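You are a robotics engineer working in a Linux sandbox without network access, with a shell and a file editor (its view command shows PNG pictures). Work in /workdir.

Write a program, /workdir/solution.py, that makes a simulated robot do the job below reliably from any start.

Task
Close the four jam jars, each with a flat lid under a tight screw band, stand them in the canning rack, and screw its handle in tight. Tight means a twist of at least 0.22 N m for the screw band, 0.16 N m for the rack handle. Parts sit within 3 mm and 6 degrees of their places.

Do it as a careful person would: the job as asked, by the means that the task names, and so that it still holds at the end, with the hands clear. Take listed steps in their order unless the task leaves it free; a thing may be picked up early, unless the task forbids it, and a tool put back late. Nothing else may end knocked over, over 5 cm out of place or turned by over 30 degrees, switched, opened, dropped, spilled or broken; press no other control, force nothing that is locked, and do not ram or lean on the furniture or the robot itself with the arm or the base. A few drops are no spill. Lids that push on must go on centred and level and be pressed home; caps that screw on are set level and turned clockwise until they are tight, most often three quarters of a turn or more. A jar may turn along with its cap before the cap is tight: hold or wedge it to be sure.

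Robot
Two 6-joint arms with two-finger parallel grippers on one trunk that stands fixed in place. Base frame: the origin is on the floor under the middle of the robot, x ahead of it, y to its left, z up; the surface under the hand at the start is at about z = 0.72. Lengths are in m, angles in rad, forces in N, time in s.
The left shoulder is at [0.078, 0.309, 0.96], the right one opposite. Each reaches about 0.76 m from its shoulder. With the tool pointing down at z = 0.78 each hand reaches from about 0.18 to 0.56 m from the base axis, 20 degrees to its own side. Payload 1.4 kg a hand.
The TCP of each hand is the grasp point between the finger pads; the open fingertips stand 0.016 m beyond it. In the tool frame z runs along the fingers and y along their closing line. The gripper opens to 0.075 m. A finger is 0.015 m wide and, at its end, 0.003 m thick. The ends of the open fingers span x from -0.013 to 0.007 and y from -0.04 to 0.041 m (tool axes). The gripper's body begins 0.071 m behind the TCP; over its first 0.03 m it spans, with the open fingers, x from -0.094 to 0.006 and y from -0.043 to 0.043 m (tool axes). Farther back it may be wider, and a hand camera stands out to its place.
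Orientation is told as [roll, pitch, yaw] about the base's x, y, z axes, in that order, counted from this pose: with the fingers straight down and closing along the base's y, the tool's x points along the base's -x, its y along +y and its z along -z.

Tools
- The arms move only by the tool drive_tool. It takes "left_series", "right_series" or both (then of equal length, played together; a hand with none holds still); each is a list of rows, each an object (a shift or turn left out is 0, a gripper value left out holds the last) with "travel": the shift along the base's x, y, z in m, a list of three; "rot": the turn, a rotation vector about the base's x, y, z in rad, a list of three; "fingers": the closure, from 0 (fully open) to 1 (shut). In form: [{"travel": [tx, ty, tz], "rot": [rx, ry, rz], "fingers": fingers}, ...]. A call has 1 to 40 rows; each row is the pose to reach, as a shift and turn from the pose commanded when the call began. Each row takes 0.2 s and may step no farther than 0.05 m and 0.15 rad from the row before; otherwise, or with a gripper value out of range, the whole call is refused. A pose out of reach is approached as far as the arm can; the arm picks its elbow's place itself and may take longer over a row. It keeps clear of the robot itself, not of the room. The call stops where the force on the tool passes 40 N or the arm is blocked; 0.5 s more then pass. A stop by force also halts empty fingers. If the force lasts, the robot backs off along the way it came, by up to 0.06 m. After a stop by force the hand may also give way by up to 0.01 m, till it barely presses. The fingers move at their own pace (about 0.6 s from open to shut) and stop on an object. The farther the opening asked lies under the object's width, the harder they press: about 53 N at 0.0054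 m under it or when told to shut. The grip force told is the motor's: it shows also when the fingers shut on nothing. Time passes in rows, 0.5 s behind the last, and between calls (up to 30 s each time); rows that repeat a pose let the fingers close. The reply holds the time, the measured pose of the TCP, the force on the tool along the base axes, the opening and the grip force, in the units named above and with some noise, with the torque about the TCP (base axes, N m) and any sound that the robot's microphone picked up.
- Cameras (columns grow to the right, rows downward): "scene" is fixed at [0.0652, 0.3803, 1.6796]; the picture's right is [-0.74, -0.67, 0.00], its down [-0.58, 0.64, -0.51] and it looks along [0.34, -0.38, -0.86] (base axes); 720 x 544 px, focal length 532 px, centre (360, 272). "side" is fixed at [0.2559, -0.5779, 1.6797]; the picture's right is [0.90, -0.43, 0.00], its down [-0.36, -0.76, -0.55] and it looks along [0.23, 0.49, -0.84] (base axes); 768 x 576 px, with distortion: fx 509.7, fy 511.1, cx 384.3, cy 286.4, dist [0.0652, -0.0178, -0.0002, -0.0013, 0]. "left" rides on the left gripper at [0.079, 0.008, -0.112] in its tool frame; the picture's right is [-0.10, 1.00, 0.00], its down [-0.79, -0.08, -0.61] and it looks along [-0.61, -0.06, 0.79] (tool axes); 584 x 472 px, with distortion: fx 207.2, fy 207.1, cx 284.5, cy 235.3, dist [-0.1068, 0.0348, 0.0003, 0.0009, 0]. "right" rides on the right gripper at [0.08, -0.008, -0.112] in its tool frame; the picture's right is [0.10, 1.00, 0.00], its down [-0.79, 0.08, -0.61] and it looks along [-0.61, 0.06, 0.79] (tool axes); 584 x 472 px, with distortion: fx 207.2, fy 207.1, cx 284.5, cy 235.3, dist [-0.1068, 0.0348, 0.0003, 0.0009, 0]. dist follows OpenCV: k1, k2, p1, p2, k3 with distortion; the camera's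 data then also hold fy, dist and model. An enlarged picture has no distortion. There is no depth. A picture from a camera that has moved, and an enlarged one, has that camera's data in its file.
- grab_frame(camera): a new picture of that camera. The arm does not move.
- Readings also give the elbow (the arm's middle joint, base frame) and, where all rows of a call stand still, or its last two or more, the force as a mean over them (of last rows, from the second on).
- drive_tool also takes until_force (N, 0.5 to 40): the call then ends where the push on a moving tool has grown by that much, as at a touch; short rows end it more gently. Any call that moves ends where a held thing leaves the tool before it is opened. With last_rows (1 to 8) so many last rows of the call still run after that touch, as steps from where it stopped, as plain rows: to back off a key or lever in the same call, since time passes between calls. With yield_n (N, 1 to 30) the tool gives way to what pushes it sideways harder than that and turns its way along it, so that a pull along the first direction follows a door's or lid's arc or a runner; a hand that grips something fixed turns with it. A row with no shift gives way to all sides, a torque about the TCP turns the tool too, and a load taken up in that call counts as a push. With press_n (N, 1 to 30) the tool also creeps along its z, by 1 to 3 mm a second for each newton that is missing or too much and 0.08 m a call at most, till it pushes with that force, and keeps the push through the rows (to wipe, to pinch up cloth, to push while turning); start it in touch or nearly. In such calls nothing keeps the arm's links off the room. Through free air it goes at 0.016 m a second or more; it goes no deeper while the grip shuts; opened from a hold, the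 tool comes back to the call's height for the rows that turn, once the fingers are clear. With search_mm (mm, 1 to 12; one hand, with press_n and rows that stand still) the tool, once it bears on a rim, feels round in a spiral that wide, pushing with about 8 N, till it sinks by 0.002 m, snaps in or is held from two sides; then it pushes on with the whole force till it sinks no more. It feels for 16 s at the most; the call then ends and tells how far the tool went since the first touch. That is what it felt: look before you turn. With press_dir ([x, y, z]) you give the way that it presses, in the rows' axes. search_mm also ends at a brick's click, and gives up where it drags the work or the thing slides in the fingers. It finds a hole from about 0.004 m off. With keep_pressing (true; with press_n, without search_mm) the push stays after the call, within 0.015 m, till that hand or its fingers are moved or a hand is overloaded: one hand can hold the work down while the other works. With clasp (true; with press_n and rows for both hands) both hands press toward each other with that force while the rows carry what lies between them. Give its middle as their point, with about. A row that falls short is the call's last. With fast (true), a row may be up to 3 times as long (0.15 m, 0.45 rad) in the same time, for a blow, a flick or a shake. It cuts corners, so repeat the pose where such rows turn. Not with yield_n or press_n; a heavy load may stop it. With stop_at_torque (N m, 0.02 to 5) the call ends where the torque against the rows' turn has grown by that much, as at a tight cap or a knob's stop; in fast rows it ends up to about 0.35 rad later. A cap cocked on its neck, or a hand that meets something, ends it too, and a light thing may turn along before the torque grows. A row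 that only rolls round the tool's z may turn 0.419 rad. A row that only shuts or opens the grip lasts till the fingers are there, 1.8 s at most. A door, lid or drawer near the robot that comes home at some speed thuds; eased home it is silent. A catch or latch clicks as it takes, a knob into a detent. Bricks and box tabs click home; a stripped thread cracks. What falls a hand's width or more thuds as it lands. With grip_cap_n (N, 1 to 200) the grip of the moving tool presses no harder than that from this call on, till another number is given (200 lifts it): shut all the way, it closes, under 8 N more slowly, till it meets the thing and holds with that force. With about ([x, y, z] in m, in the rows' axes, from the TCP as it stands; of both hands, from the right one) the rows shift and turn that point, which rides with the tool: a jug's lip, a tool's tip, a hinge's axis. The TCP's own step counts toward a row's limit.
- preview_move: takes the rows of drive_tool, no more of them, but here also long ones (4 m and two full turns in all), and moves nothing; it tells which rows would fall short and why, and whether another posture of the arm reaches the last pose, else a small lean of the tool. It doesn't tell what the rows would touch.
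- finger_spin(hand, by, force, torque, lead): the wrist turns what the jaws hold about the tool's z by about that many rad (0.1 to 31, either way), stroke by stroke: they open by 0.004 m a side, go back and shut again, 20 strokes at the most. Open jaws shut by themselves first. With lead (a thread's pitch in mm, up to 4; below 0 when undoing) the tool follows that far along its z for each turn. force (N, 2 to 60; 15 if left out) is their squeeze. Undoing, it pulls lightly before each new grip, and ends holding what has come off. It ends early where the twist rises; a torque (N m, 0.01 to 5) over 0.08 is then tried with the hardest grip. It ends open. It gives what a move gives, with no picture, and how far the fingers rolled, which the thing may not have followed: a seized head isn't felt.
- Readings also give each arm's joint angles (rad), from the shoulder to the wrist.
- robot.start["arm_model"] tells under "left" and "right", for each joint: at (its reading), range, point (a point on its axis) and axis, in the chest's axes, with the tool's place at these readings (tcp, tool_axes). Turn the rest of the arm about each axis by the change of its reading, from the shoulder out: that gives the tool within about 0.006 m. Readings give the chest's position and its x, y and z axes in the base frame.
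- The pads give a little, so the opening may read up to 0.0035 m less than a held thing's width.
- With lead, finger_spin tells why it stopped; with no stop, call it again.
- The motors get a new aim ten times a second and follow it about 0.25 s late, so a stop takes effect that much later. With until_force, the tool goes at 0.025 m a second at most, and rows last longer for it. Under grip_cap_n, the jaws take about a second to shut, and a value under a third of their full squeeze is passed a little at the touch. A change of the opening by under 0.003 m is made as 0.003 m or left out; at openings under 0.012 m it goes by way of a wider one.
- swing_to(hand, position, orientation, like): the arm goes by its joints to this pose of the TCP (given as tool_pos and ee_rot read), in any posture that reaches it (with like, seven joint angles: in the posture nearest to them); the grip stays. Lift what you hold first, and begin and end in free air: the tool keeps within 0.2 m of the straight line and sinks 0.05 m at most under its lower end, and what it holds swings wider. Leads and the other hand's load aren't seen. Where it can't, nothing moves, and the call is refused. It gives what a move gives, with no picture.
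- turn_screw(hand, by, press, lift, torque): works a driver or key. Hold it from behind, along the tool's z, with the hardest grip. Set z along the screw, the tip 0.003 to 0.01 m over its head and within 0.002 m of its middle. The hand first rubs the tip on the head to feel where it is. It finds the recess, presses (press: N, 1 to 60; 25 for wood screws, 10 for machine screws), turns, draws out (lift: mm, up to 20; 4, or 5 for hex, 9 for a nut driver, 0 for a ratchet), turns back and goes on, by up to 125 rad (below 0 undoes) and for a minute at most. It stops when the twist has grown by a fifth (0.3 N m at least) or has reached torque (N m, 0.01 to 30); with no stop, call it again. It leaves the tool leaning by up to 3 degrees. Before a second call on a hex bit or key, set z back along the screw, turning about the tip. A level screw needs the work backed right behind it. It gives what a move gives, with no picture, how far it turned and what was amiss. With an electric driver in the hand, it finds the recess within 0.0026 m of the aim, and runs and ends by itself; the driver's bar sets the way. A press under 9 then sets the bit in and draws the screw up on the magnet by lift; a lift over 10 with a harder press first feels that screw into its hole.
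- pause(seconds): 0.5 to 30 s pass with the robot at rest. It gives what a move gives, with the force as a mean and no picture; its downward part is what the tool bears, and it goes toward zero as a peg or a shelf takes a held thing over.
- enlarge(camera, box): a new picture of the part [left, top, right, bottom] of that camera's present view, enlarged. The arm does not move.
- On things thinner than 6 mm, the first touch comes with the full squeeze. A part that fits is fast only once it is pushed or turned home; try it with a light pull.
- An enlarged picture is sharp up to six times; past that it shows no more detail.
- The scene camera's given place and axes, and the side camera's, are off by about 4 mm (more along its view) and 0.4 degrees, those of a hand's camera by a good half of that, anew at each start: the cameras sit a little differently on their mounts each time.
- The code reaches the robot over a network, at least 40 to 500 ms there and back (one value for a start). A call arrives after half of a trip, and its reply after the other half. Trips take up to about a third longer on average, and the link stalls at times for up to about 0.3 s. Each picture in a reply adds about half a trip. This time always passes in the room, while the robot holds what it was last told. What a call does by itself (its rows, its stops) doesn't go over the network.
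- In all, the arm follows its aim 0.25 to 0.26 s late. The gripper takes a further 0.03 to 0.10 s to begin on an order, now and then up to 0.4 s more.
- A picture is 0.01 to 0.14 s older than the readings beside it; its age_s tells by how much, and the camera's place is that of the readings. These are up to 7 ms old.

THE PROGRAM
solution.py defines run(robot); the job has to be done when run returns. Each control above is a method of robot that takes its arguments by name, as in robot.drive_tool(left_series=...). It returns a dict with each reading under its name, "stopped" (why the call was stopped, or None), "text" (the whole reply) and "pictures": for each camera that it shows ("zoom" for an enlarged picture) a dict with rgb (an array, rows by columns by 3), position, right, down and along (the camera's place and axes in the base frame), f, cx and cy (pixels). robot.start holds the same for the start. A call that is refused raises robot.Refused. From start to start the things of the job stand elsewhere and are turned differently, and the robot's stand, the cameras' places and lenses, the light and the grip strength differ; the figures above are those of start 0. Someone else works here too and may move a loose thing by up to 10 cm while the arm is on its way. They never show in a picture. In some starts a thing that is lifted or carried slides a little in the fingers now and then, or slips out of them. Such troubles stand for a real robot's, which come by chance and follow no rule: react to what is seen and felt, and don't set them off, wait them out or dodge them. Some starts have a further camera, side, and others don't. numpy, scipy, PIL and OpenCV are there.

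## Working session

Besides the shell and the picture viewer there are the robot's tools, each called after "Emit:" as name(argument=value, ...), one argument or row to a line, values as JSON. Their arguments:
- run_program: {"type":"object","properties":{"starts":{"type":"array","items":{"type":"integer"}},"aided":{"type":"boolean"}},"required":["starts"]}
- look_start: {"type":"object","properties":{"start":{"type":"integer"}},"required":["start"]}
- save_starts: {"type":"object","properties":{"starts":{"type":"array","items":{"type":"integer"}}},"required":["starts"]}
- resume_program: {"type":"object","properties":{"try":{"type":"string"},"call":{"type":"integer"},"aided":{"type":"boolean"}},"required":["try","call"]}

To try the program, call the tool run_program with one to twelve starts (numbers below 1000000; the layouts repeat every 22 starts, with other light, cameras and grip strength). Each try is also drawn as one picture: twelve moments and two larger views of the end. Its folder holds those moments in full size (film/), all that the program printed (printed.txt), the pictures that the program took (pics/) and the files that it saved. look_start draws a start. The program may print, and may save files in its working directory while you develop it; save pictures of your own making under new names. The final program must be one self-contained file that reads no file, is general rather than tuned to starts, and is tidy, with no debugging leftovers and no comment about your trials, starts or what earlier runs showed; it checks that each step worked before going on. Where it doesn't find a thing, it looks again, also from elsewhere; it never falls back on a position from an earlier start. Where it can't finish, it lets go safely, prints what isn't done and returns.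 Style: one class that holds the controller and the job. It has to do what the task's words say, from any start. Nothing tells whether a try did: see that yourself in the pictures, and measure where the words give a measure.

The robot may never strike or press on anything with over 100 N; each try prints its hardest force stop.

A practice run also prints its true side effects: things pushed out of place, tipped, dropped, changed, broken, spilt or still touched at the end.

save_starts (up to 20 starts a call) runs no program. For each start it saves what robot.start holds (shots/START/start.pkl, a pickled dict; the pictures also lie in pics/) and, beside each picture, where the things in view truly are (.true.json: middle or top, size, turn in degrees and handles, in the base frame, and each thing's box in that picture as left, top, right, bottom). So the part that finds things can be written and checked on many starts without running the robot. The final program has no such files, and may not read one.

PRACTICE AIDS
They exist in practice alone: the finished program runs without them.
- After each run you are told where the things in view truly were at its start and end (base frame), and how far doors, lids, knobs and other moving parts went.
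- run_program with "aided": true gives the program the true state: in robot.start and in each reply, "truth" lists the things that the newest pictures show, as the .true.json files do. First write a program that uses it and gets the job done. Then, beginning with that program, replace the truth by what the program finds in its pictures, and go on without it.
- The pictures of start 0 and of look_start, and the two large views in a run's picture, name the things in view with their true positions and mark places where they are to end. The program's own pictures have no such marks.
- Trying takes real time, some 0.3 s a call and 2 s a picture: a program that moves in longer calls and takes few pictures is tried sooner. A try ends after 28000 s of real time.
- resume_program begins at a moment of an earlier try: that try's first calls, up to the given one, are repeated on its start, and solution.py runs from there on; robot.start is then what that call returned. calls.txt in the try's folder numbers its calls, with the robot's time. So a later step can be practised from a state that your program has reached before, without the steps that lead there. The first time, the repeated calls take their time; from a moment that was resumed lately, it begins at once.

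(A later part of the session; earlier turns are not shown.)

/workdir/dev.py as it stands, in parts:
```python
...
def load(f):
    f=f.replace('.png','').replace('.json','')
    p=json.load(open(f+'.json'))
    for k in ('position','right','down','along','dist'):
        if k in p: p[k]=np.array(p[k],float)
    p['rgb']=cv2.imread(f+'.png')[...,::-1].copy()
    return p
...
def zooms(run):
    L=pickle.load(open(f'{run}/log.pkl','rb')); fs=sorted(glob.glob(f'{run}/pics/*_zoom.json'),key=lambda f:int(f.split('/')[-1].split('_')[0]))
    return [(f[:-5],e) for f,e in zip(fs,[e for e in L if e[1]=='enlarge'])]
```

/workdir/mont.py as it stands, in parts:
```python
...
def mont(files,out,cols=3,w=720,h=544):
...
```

```bash
cd /workdir && ls && ls ex runs && cat ex/core.py && cat dev.py
```

```text
dev.py
ex
mont.py
pics
runs
shots
solution.py
start0
v
ex:
aid11.py
core.py
e1.py
e2.py
e3.py
e4.py

runs:
003_start0
004_start11
004_start33
005_start11
006_start11
006_start15
006_start19
007_start0
007_start12
007_start13
007_start17
007_start21
007_start46
007_start48
007_start52
007_start58
007_start60
import numpy as np, cv2, time, pickle
from scipy.spatial.transform import Rotation as Ro
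np.set_printoptions(precision=4,suppress=True,linewidth=170)
R0=np.diag([-1.,1,-1]); UP=np.array([0,0,1.])
LIM=np.array([[-2.583,3.019],[-1.536,2.059],[0.035,3.054],[-1.536,1.536],[0.035,3.107],[-2.059,2.059]])
SIDE={'left':1,'right':-1}
def unit(v): v=np.asarray(v,float); return v/np.linalg.norm(v)
def rot(v): return Ro.from_rotvec(v).as_matrix()
def rotvec(R): return Ro.from_matrix(R).as_rotvec()
def ik(hand,p,R):
    s=SIDE[hand]; z=R[:,2]; x=R[:,0]
    W=np.asarray(p)-0.1662*z-0.044*x-[0.06,0.3*s,0.96]
    az=np.arctan2(W[1],W[0]); er=np.array([np.cos(az),np.sin(az),0]); n=np.array([-er[1],er[0],0])
    zn=z@n; u=unit(z-zn*n); J=W-0.074*u
    r=J@er-0.02; h=J[2]; d=np.hypot(r,h)
    L1,L2=0.264,0.25224
    c=(d*d-L1*L1-L2*L2)/(2*L1*L2)
    if c>1: return None
    b=np.arccos(c); q2=np.arctan2(r,h)-np.arctan2(L2*np.sin(b),L1+L2*np.cos(b)); q3=b+0.2402
    phi=np.arctan2(u@er,-u[2]); q4=np.pi-phi-q2-q3
    q5=np.pi/2+s*np.arcsin(zn)
    a5=np.cross(u,n)
    q6=s*np.arctan2(-x@np.cross(-z,a5),-x@a5)
    return np.array([-s*az,q2,q3,q4,q5,q6])
def margin(hand,p,R):
    q=ik(hand,p,R)
    if q is None: return -1
    return min((q-LIM[:,0]).min(),(LIM[:,1]-q).min(),q[2]-0.2402-0.15)
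def orient(az,tilt=0,spin=0,side=0):
    """tool leaning outward (towards azimuth az) by tilt, rolled by spin about its own z"""
    return rot([0,0,az])@rot([0,-tilt,0])@rot([side,0,0])@R0@rot([0,0,spin])
def azim(hand,p): return np.arctan2(p[1]-0.3*SIDE[hand],p[0]-0.06)
class Ctl:
    def __init__(s,robot):
        s.robot=robot; s.r=robot.start; s.log=[]; s.truth=robot.start.get('truth'); s.n=0
    def call(s,name,**k):
        r=getattr(s.robot,name)(**k); s.n+=1
        if 'left_tool_pos' in r: s.r=r
        if r.get('truth'): s.truth=r['truth']
        s.log.append((s.n,name,k,{a:b for a,b in r.items() if a!='pictures'},{a:b for a,b in s.r.items() if a not in('pictures','truth','text')}))
        return r
    def pose(s,h):
        return np.array(s.r[h+'_tool_pos']),Ro.from_euler('xyz',s.r[h+'_ee_rot']).as_matrix()@R0
    def rel(s,h,dp=(0,0,0),dw=(0,0,0),fingers=None,step=0.03,turn=0.12,hold=0,n=None,**k):
        dp=np.array(dp,float); dw=np.array(dw,float)
        n=n or max(1,int(np.ceil(max(np.linalg.norm(dp)/step,np.linalg.norm(dw)/turn))))
        rows=[{'travel':list(dp*min(i,n)/n),'rot':list(dw*min(i,n)/n)} for i in range(1,n+1+hold)]
        if fingers is not None:
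            for r in rows: r['fingers']=fingers
        return s.call('drive_tool',**{h+'_series':rows},**k)
    def goto(s,h,p,R,fix=1,verbose=False,**k):
        for i in range(1+fix):
            p0,Rc=s.pose(h); dp=np.array(p)-p0; dw=rotvec(R@Rc.T)
            if i and np.linalg.norm(dp)<0.0007 and np.linalg.norm(dw)<0.008: break
            r=s.rel(h,dp,dw,**k)
            p1,R1=s.pose(h)
            if verbose or r['stopped']: print('  goto',h,i,'err mm',(p1-p)*1e3,'deg',np.degrees(rotvec(R1@R.T)),r['stopped'],s.r[h+'_ft_force'],s.r[h+'_ft_torque'])
            if r['stopped']: break
        return r
    def zoom(s,cam,P,size):
        c=s.cam(cam); uv=proj(c,P); d=(np.asarray(P)-c['position'])@c['along']; w=c['f']*size/d/2
        H,W=c['rgb'].shape[:2]; w=min(w,H/2); a=w*W/H
        u=np.clip(uv[0],a,W-a); v=np.clip(uv[1],w,H-w)
        return s.call('enlarge',camera=cam,box=[float(u-a),float(v-w),float(u+a),float(v+w)])['pictures']['zoom']
    def cam(s,cam):
        c=dict(s.robot.start['pictures'][cam])
        if cam in SIDE:
            st=s.robot.start; p0=np.array(st[cam+'_tool_pos']); Ra=Ro.from_euler('xyz',st[cam+'_ee_rot']).as_matrix()@R0
            p,R=s.pose(cam); D=R@Ra.T
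            c['position']=p+D@(c['position']-p0)
            for k in ('right','down','along'): c[k]=D@c[k]
        return c
    def things(s,name): return [t for t in s.truth if name in t['name'] and 'size' in t]
    def save(s): pickle.dump(s.log,open('log.pkl','wb'))
def proj(p,P):
    d=np.asarray(P,float)-p['position']
    x=d@p['right']/(d@p['along']); y=d@p['down']/(d@p['along'])
    if 'dist' in p:
        k1,k2,p1,p2,k3=p['dist']; r2=x*x+y*y; s=1+k1*r2+k2*r2*r2+k3*r2**3
        x,y=x*s+2*p1*x*y+p2*(r2+2*x*x), y*s+p1*(r2+2*y*y)+2*p2*x*y
    return np.stack([p['cx']+p['f']*x,p['cy']+p.get('fy',p['f'])*y],-1)
def fk(hand,q):
    s=SIDE[hand]; A=rot([0,0,-s*q[0]])
    b=q[1]+q[2]-0.2402; ph=np.pi-q[1]-q[2]-q[3]
    W=np.array([0.02+0.264*np.sin(q[1])+0.25224*np.sin(b)+0.074*np.sin(ph),0,0.264*np.cos(q[1])+0.25224*np.cos(b)-0.074*np.cos(ph)])
    R=rot([0,-ph,0])@rot([s*(q[4]-np.pi/2),0,0])@rot([0,0,s*q[5]])@R0
    return A@(W+0.1662*R[:,2]+0.044*R[:,0])+[0.06,0.3*s,0.96],A@R
import json,glob,pickle,cv2,numpy as np
def load(f):
    f=f.replace('.png','').replace('.json','')
    p=json.load(open(f+'.json'))
    for k in ('position','right','down','along','dist'):
        if k in p: p[k]=np.array(p[k],float)
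    p['rgb']=cv2.imread(f+'.png')[...,::-1].copy()
    return p
def proj(p,P):
    d=np.asarray(P,float)-p['position']
    x=d@p['right']/(d@p['along']); y=d@p['down']/(d@p['along'])
    if 'dist' in p:
        k1,k2,p1,p2,k3=p['dist']; r2=x*x+y*y; s=1+k1*r2+k2*r2*r2+k3*r2**3
        x,y=x*s+2*p1*x*y+p2*(r2+2*x*x), y*s+p1*(r2+2*y*y)+2*p2*x*y
    return np.stack([p['cx']+p['f']*x,p['cy']+p.get('fy',p['f'])*y],-1)
def ortho(p,c,half,z,res):
    n=int(round(2*half/res))
    u=(np.arange(n)-n/2+0.5)*res
    P=np.zeros((n,n,3)); P[...,0]=c[0]+u[None,:]; P[...,1]=c[1]-u[:,None]; P[...,2]=z
    m=proj(p,P).astype(np.float32)-0.5
    return cv2.remap(p['rgb'],m[...,0],m[...,1],cv2.INTER_CUBIC)
def truth(s):
    th={}
    for f in glob.glob(f'shots/{s}/pics/*.true.json'):
        for t in json.load(open(f))['things']:
            if 'size' in t: th[(t['name'],tuple(t['centre']))]=t
    return list(th.values())
def start(s): return pickle.load(open(f'shots/{s}/start.pkl','rb'))
def zooms(run):
    L=pickle.load(open(f'{run}/log.pkl','rb')); fs=sorted(glob.glob(f'{run}/pics/*_zoom.json'),key=lambda f:int(f.split('/')[-1].split('_')[0]))
    return [(f[:-5],e) for f,e in zip(fs,[e for e in L if e[1]=='enlarge'])]
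```

View /workdir/start0/pics/000_scene.png

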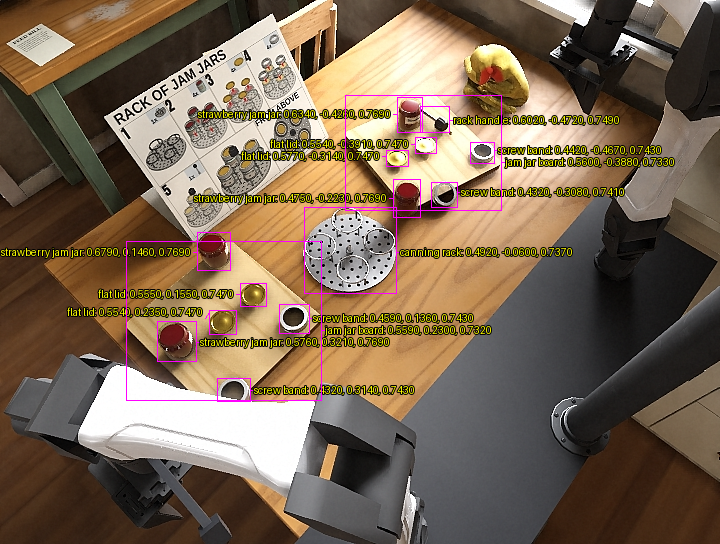

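```bash
cd /workdir && ls runs/003_start0/pics | head -40; cat ex/e4.py; ls runs/007_start0 runs/007_start0/pics | head -30; ls v | head -80
```

```text
000_left.json
000_left.png
000_right.json
000_right.png
000_scene.json
000_scene.png
000_side.json
000_side.png
001_zoom.json
001_zoom.png
002_zoom.json
002_zoom.png
003_zoom.json
003_zoom.png
004_zoom.json
004_zoom.png
005_zoom.json
005_zoom.png
006_zoom.json
006_zoom.png
007_zoom.json
007_zoom.png
008_zoom.json
008_zoom.png
009_zoom.json
009_zoom.png
010_zoom.json
010_zoom.png
012_left.json
012_left.png
DQ=np.radians([0,2,-3,4.3,0,0]); DB=np.array([0.010,0,0])
def run(robot):
    c=Ctl(robot); tags=[]
    def to(h,p,R):
        q=ik(h,np.array(p)-DB,R)
        if q is None: return False
        p,R=fk(h,q-DQ)
        if margin(h,p,R)<0.03: return False
        c.goto(h,p,R,fix=0,step=0.048,turn=0.145); return True
    def look(h,P,size,tag):
        p,R=c.pose(h); pt,Rt=fk(h,ik(h,p,R)+DQ); c.zoom(h,p+R@Rt.T@(np.array(P)-pt-DB),size); tags.append(tag)
    def at(h,az,r,z): return np.array([0.06+r*np.cos(az),0.3*SIDE[h]+r*np.sin(az),z])
    try:
        for h in SIDE: to(h,at(h,1.2*SIDE[h],0.27,0.95),orient(1.2*SIDE[h]))
        c.call('grab_frame',camera='scene')
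        if 'side' in robot.start['pictures']: c.call('grab_frame',camera='side')
        T=[t for t in c.truth if 'size' in t]
        for t in robot.start['truth']:
            if 'size' in t and not any(np.allclose(t['centre'],u['centre'],atol=.01) for u in T): T.append(t)
        for x in (0.40,0.66):
            for y in (-0.45,-0.08,0.27): c.zoom('scene',[x,y,0.74],0.36); tags.append(('scene',))
        rack=np.array([t for t in T if 'canning' in t['name']][0]['centre'])
        for h in SIDE:
            s=SIDE[h]
            for az in (0.25*s,-0.3*s,-0.75*s):
                if to(h,at(h,az,0.50,0.95),orient(az,0.40)):
                    look(h,at(h,az,0.40,0.73),0.30,('survey',)); look(h,at(h,az,0.62,0.73),0.36,('survey',))
            a0=azim(h,rack); r0=np.hypot(rack[0]-.06,rack[1]-.3*s)
            for da,dr,z,tilt,spin,side in ((0,0,.89,.5,0,0),(0,-.17,.88,0,0,0),(0,-.12,.88,.15,1.2,0),(0,-.12,.88,.15,-1.2,0),(0.4,-.08,.89,.3,0,-0.4),(0,.04,.88,.8,0,0)):
                if to(h,at(h,a0+da*s,r0+dr,z),orient(a0+da*s,tilt,spin,side*s)): look(h,rack,0.22,('rack',))
            for t in sorted(T,key=lambda t:-t['centre'][1]*s,reverse=True):
                P=np.array(t['centre'])
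                if 'board' in t['name'] or 'canning' in t['name'] or (P[1]>rack[1]+0.0)!=(s>0): continue
                az=azim(h,P)
                for tilt in np.arange(0,0.95,0.1):
                    R=orient(az,tilt); z=R[:,2]; p=P-0.07*z; p[2]=max(p[2],0.84)
                    if margin(h,p,R)>0.2 and to(h,p,R):
                        look(h,P,0.13,('close',t['name'],P)); break
            to(h,at(h,0.5*s,0.35,0.92),orient(0.5*s))
    finally: c.save(); pickle.dump((tags,T),open('tags.pkl','wb'))
runs/007_start0:
calls.txt
film
film.png
log.pkl
pics
printed.txt
solution.py
tags.pkl

runs/007_start0/pics:
000_left.json
000_left.png
000_right.json
000_right.png
000_scene.json
000_scene.png
000_side.json
000_side.png
003_scene.json
003_scene.png
004_side.json
004_side.png
005_zoom.json
005_zoom.png
006_zoom.json
006_zoom.png
007_zoom.json
007_zoom.png
008_zoom.json
m.png
m2.png
scene0.png
scene12.png
scene18.png
scene6.png
```

```bash
cd /workdir && python3 mont.py v/m.png 3 640 runs/003_start0/pics/00[1-9]_zoom.png && cat mont.py
```

```text
import sys,cv2,numpy as np
def mont(files,out,cols=3,w=720,h=544):
    ims=[]
    for f in files:
        i=cv2.imread(f) if isinstance(f,str) else f
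        s=min(w/i.shape[1],h/i.shape[0])
        i=cv2.resize(i,None,fx=s,fy=s,interpolation=cv2.INTER_AREA if s<1 else cv2.INTER_CUBIC)
        c=np.zeros((h,w,3),np.uint8); c[:i.shape[0],:i.shape[1]]=i[:h,:w]
        if isinstance(f,str): cv2.putText(c,f.split('/')[-1][:-4],(3,14),0,0.5,(0,255,0),1)
        ims.append(c)
    while len(ims)%cols: ims.append(np.zeros((h,w,3),np.uint8))
    cv2.imwrite(out,np.vstack([np.hstack(ims[i:i+cols]) for i in range(0,len(ims),cols)]))
if __name__=='__main__':
    a=sys.argv[1:]
    mont(a[3:],a[0],int(a[1]),int(a[2]),int(int(a[2])*0.78))
```

View /workdir/v/m.png

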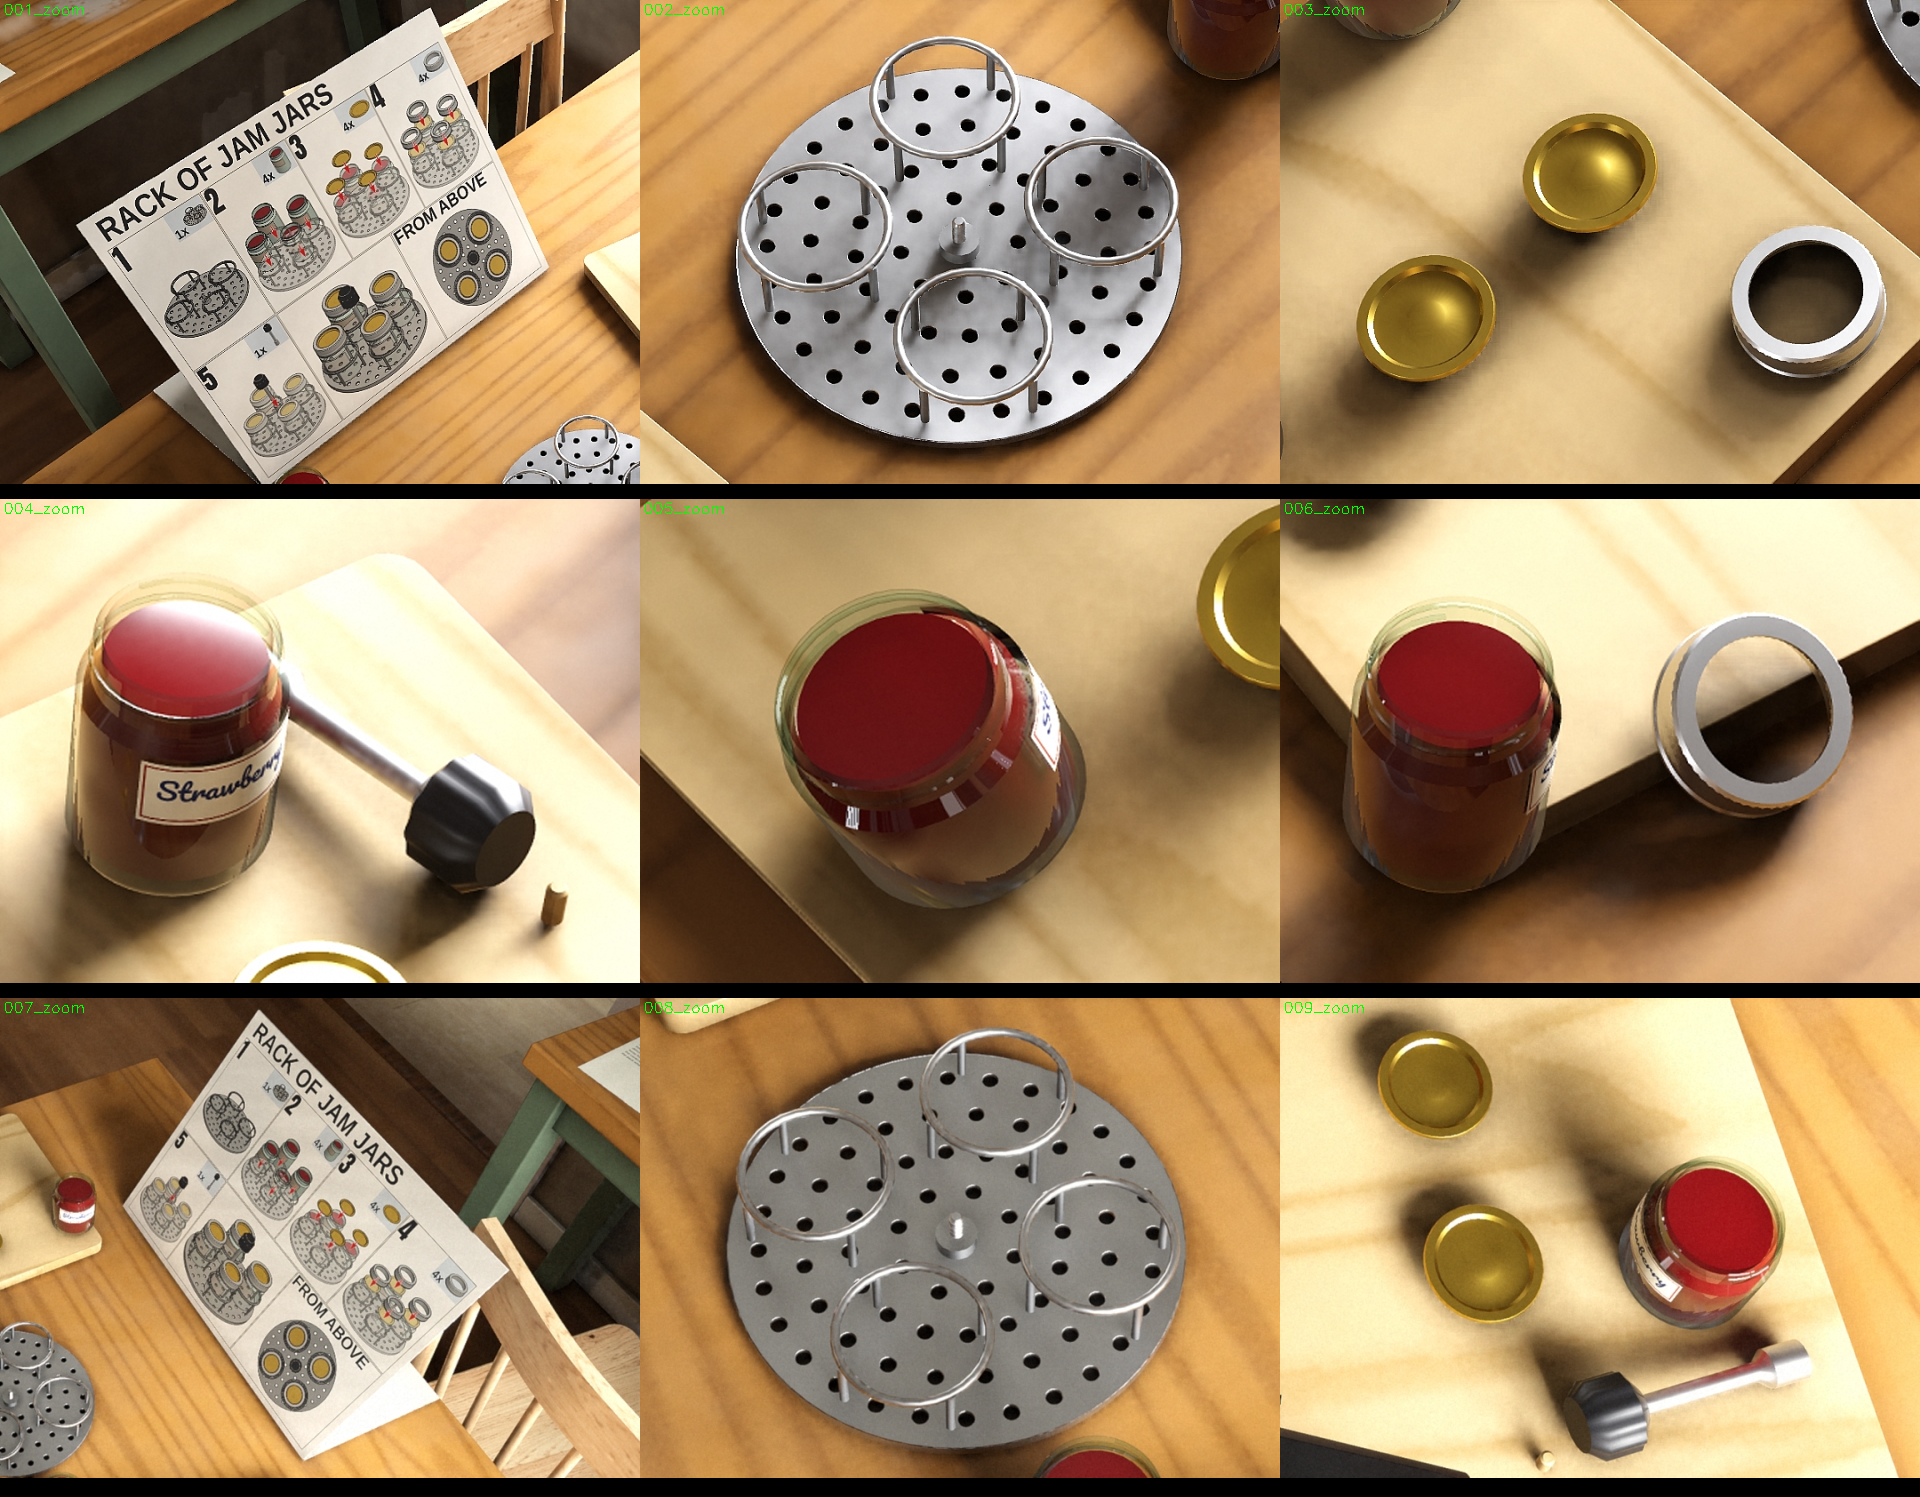

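```bash
cd /workdir && cat >> dev.py <<'E'
def tagged(run):
    tags,T=pickle.load(open(f'{run}/tags.pkl','rb'))
    return [(t,f,e) for t,(f,e) in zip(tags,zooms(run))],T
RUNS=sorted(glob.glob('runs/007_*'))
E
python3 -c "
from dev import *; from mont import mont
fs=[]
for r in RUNS:
    Z,T=tagged(r)
    fs+=[f+'.png' for t,f,e in Z if t[0]=='close' and 'jar' in t[1]]
print(len(fs)); mont(fs,'v/m.png',8,250,202)
fs=[]
for r in RUNS:
    Z,T=tagged(r)
    fs+=[f+'.png' for t,f,e in Z if t[0]=='close' and 'band' in t[1]]
print(len(fs)); mont(fs,'v/m2.png',8,250,202)
"
```

```text
40
40
```

View /workdir/v/m.png

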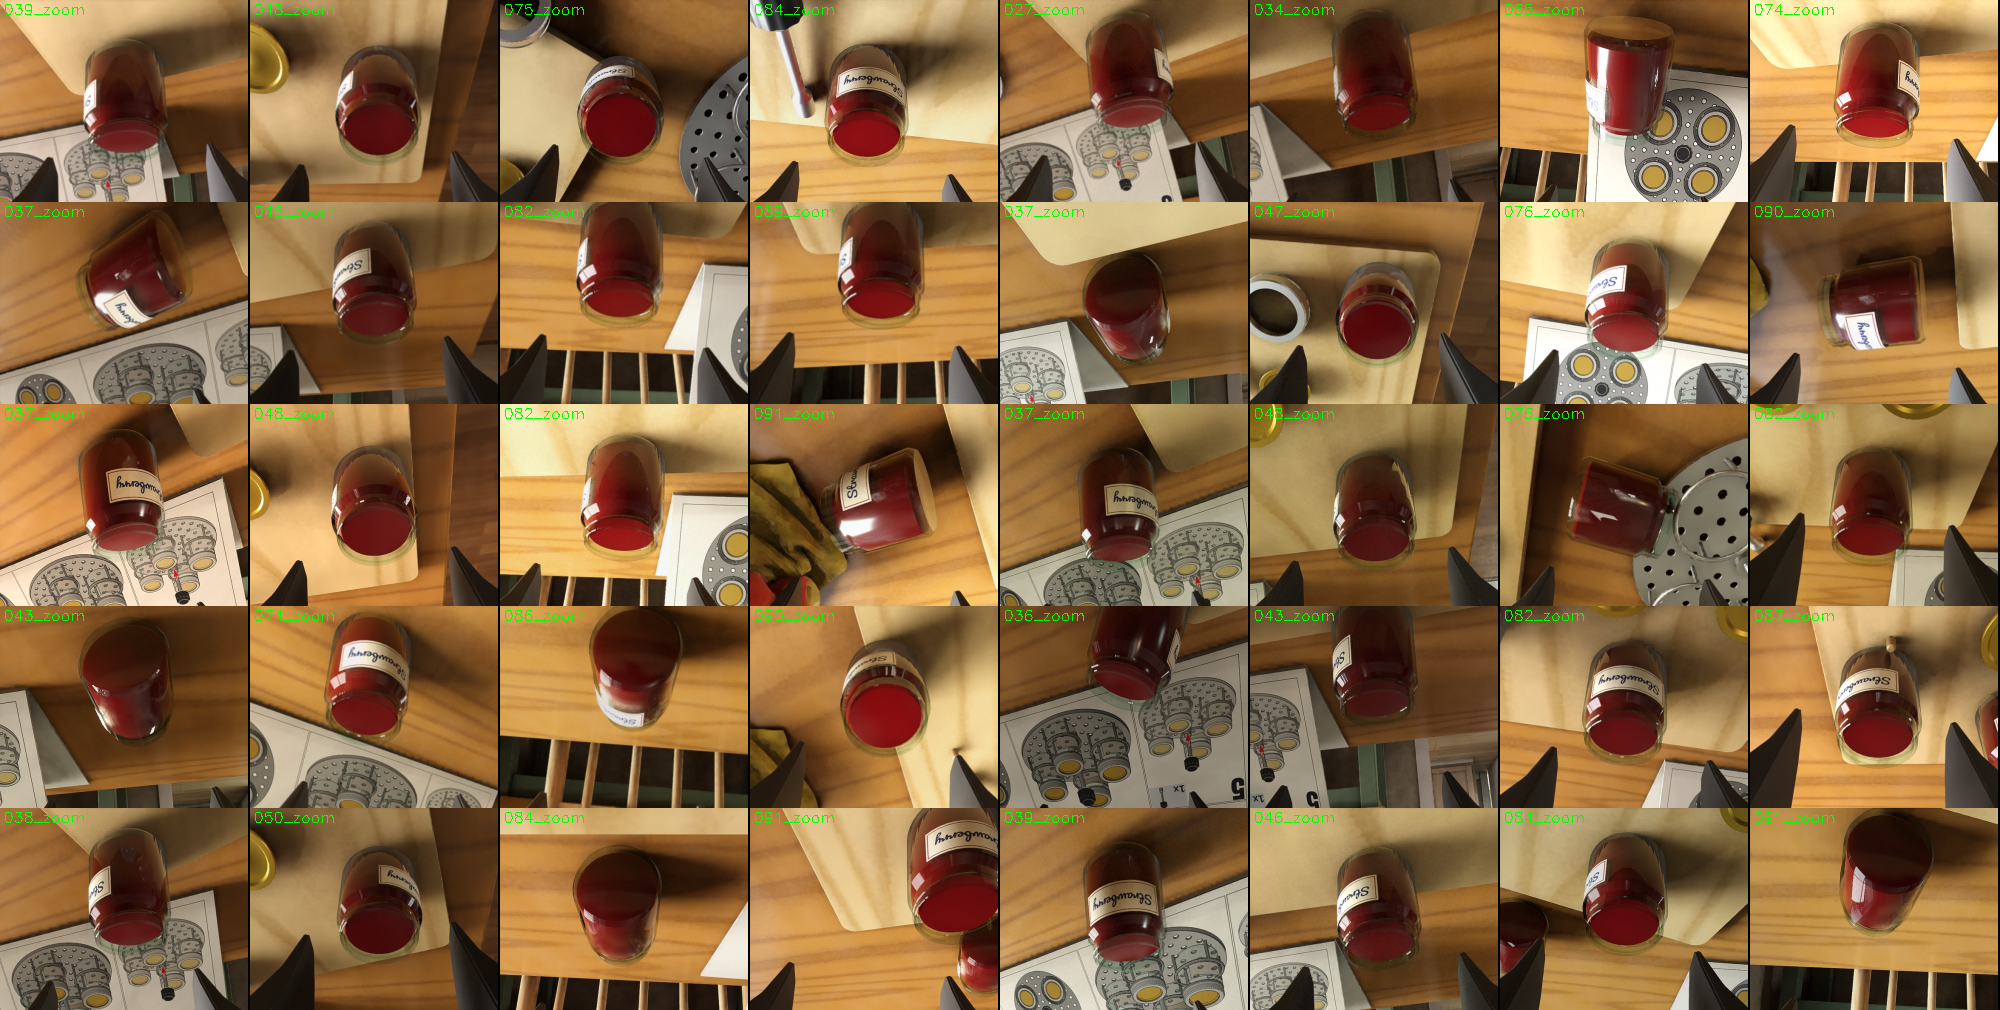

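View /workdir/v/m2.png

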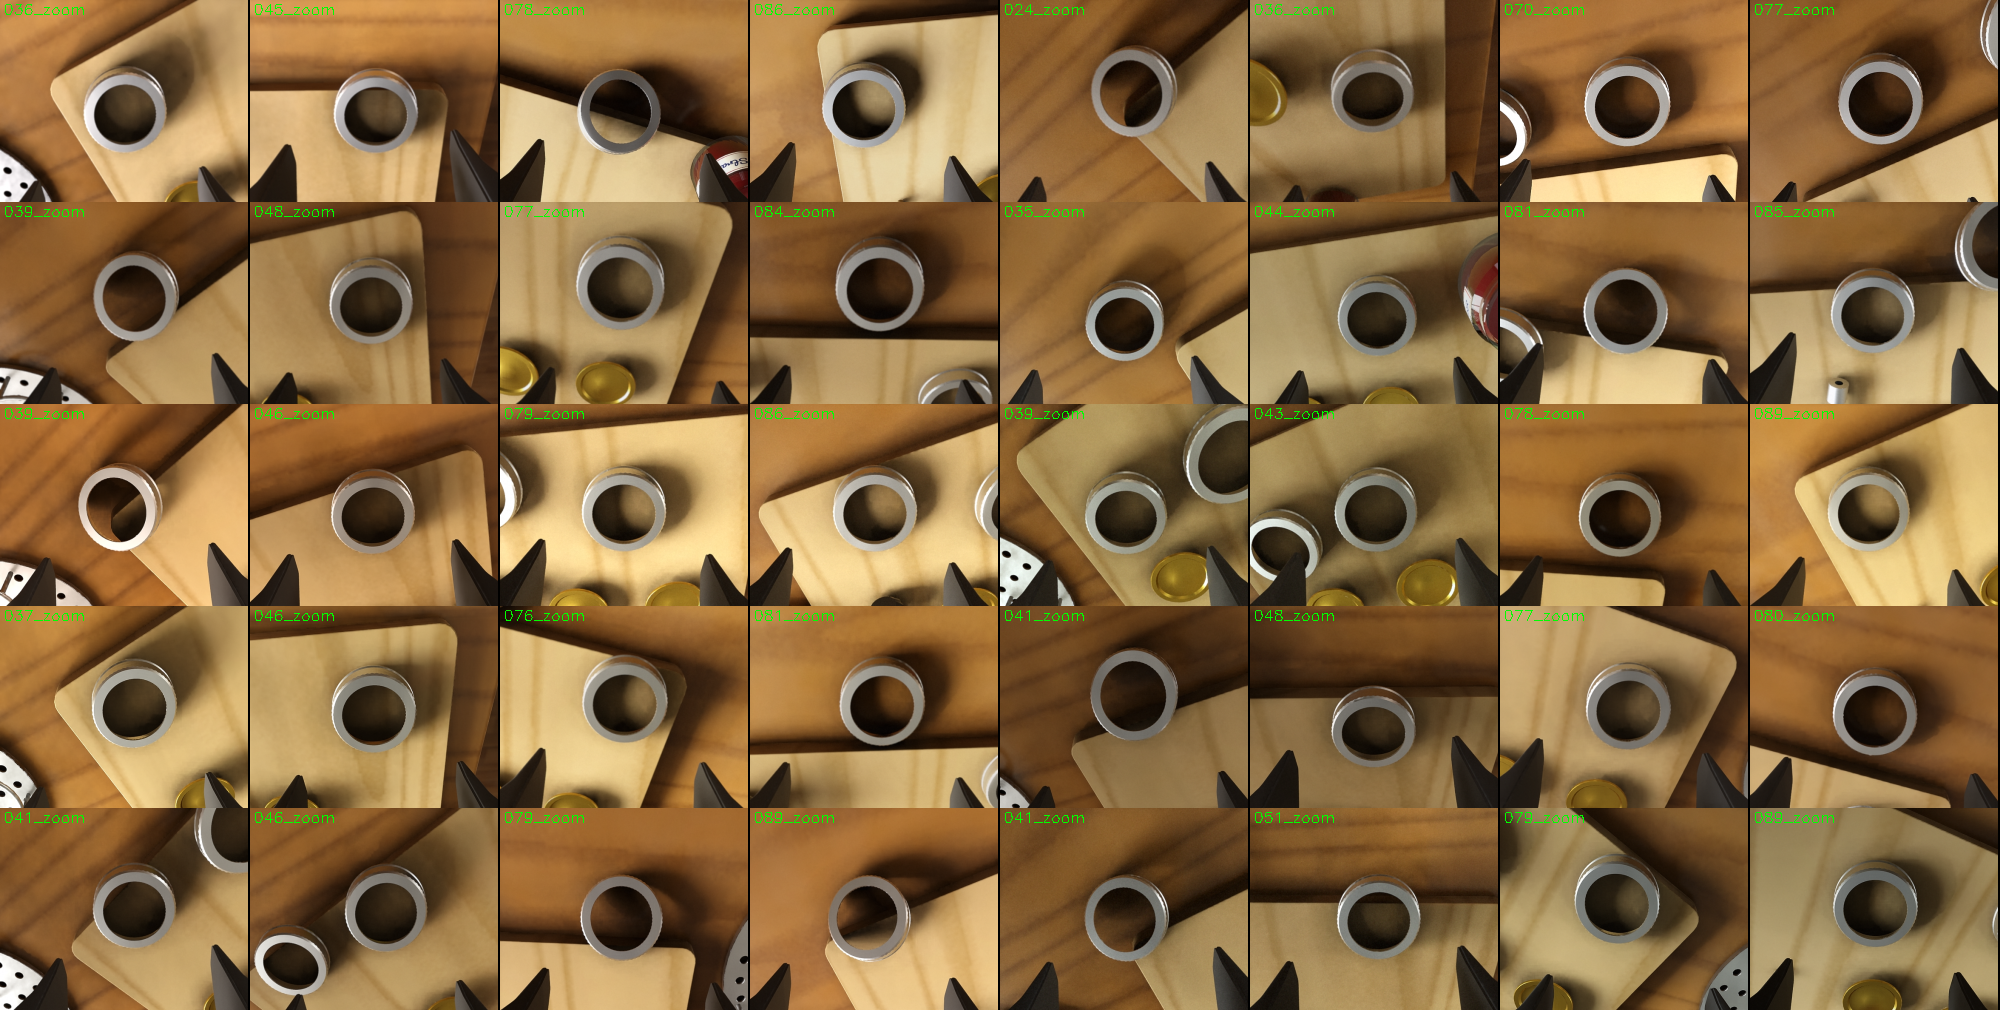

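```bash
cd /workdir && python3 -c "
from dev import *; from mont import mont
fs=[];f2=[]
for r in RUNS:
    Z,T=tagged(r)
    fs+=[f+'.png' for t,f,e in Z if t[0]=='close' and 'lid' in t[1]][::2]
    f2+=[f+'.png' for t,f,e in Z if t[0]=='close' and 'handle' in t[1]]
print(len(fs),len(f2)); mont(fs+f2,'v/m.png',8,250,202)
Z,T=tagged(RUNS[1])
mont([f+'.png' for t,f,e in Z if t[0]!='close'],'v/m2.png',6,330,266)
"
```

```text
20 10
```

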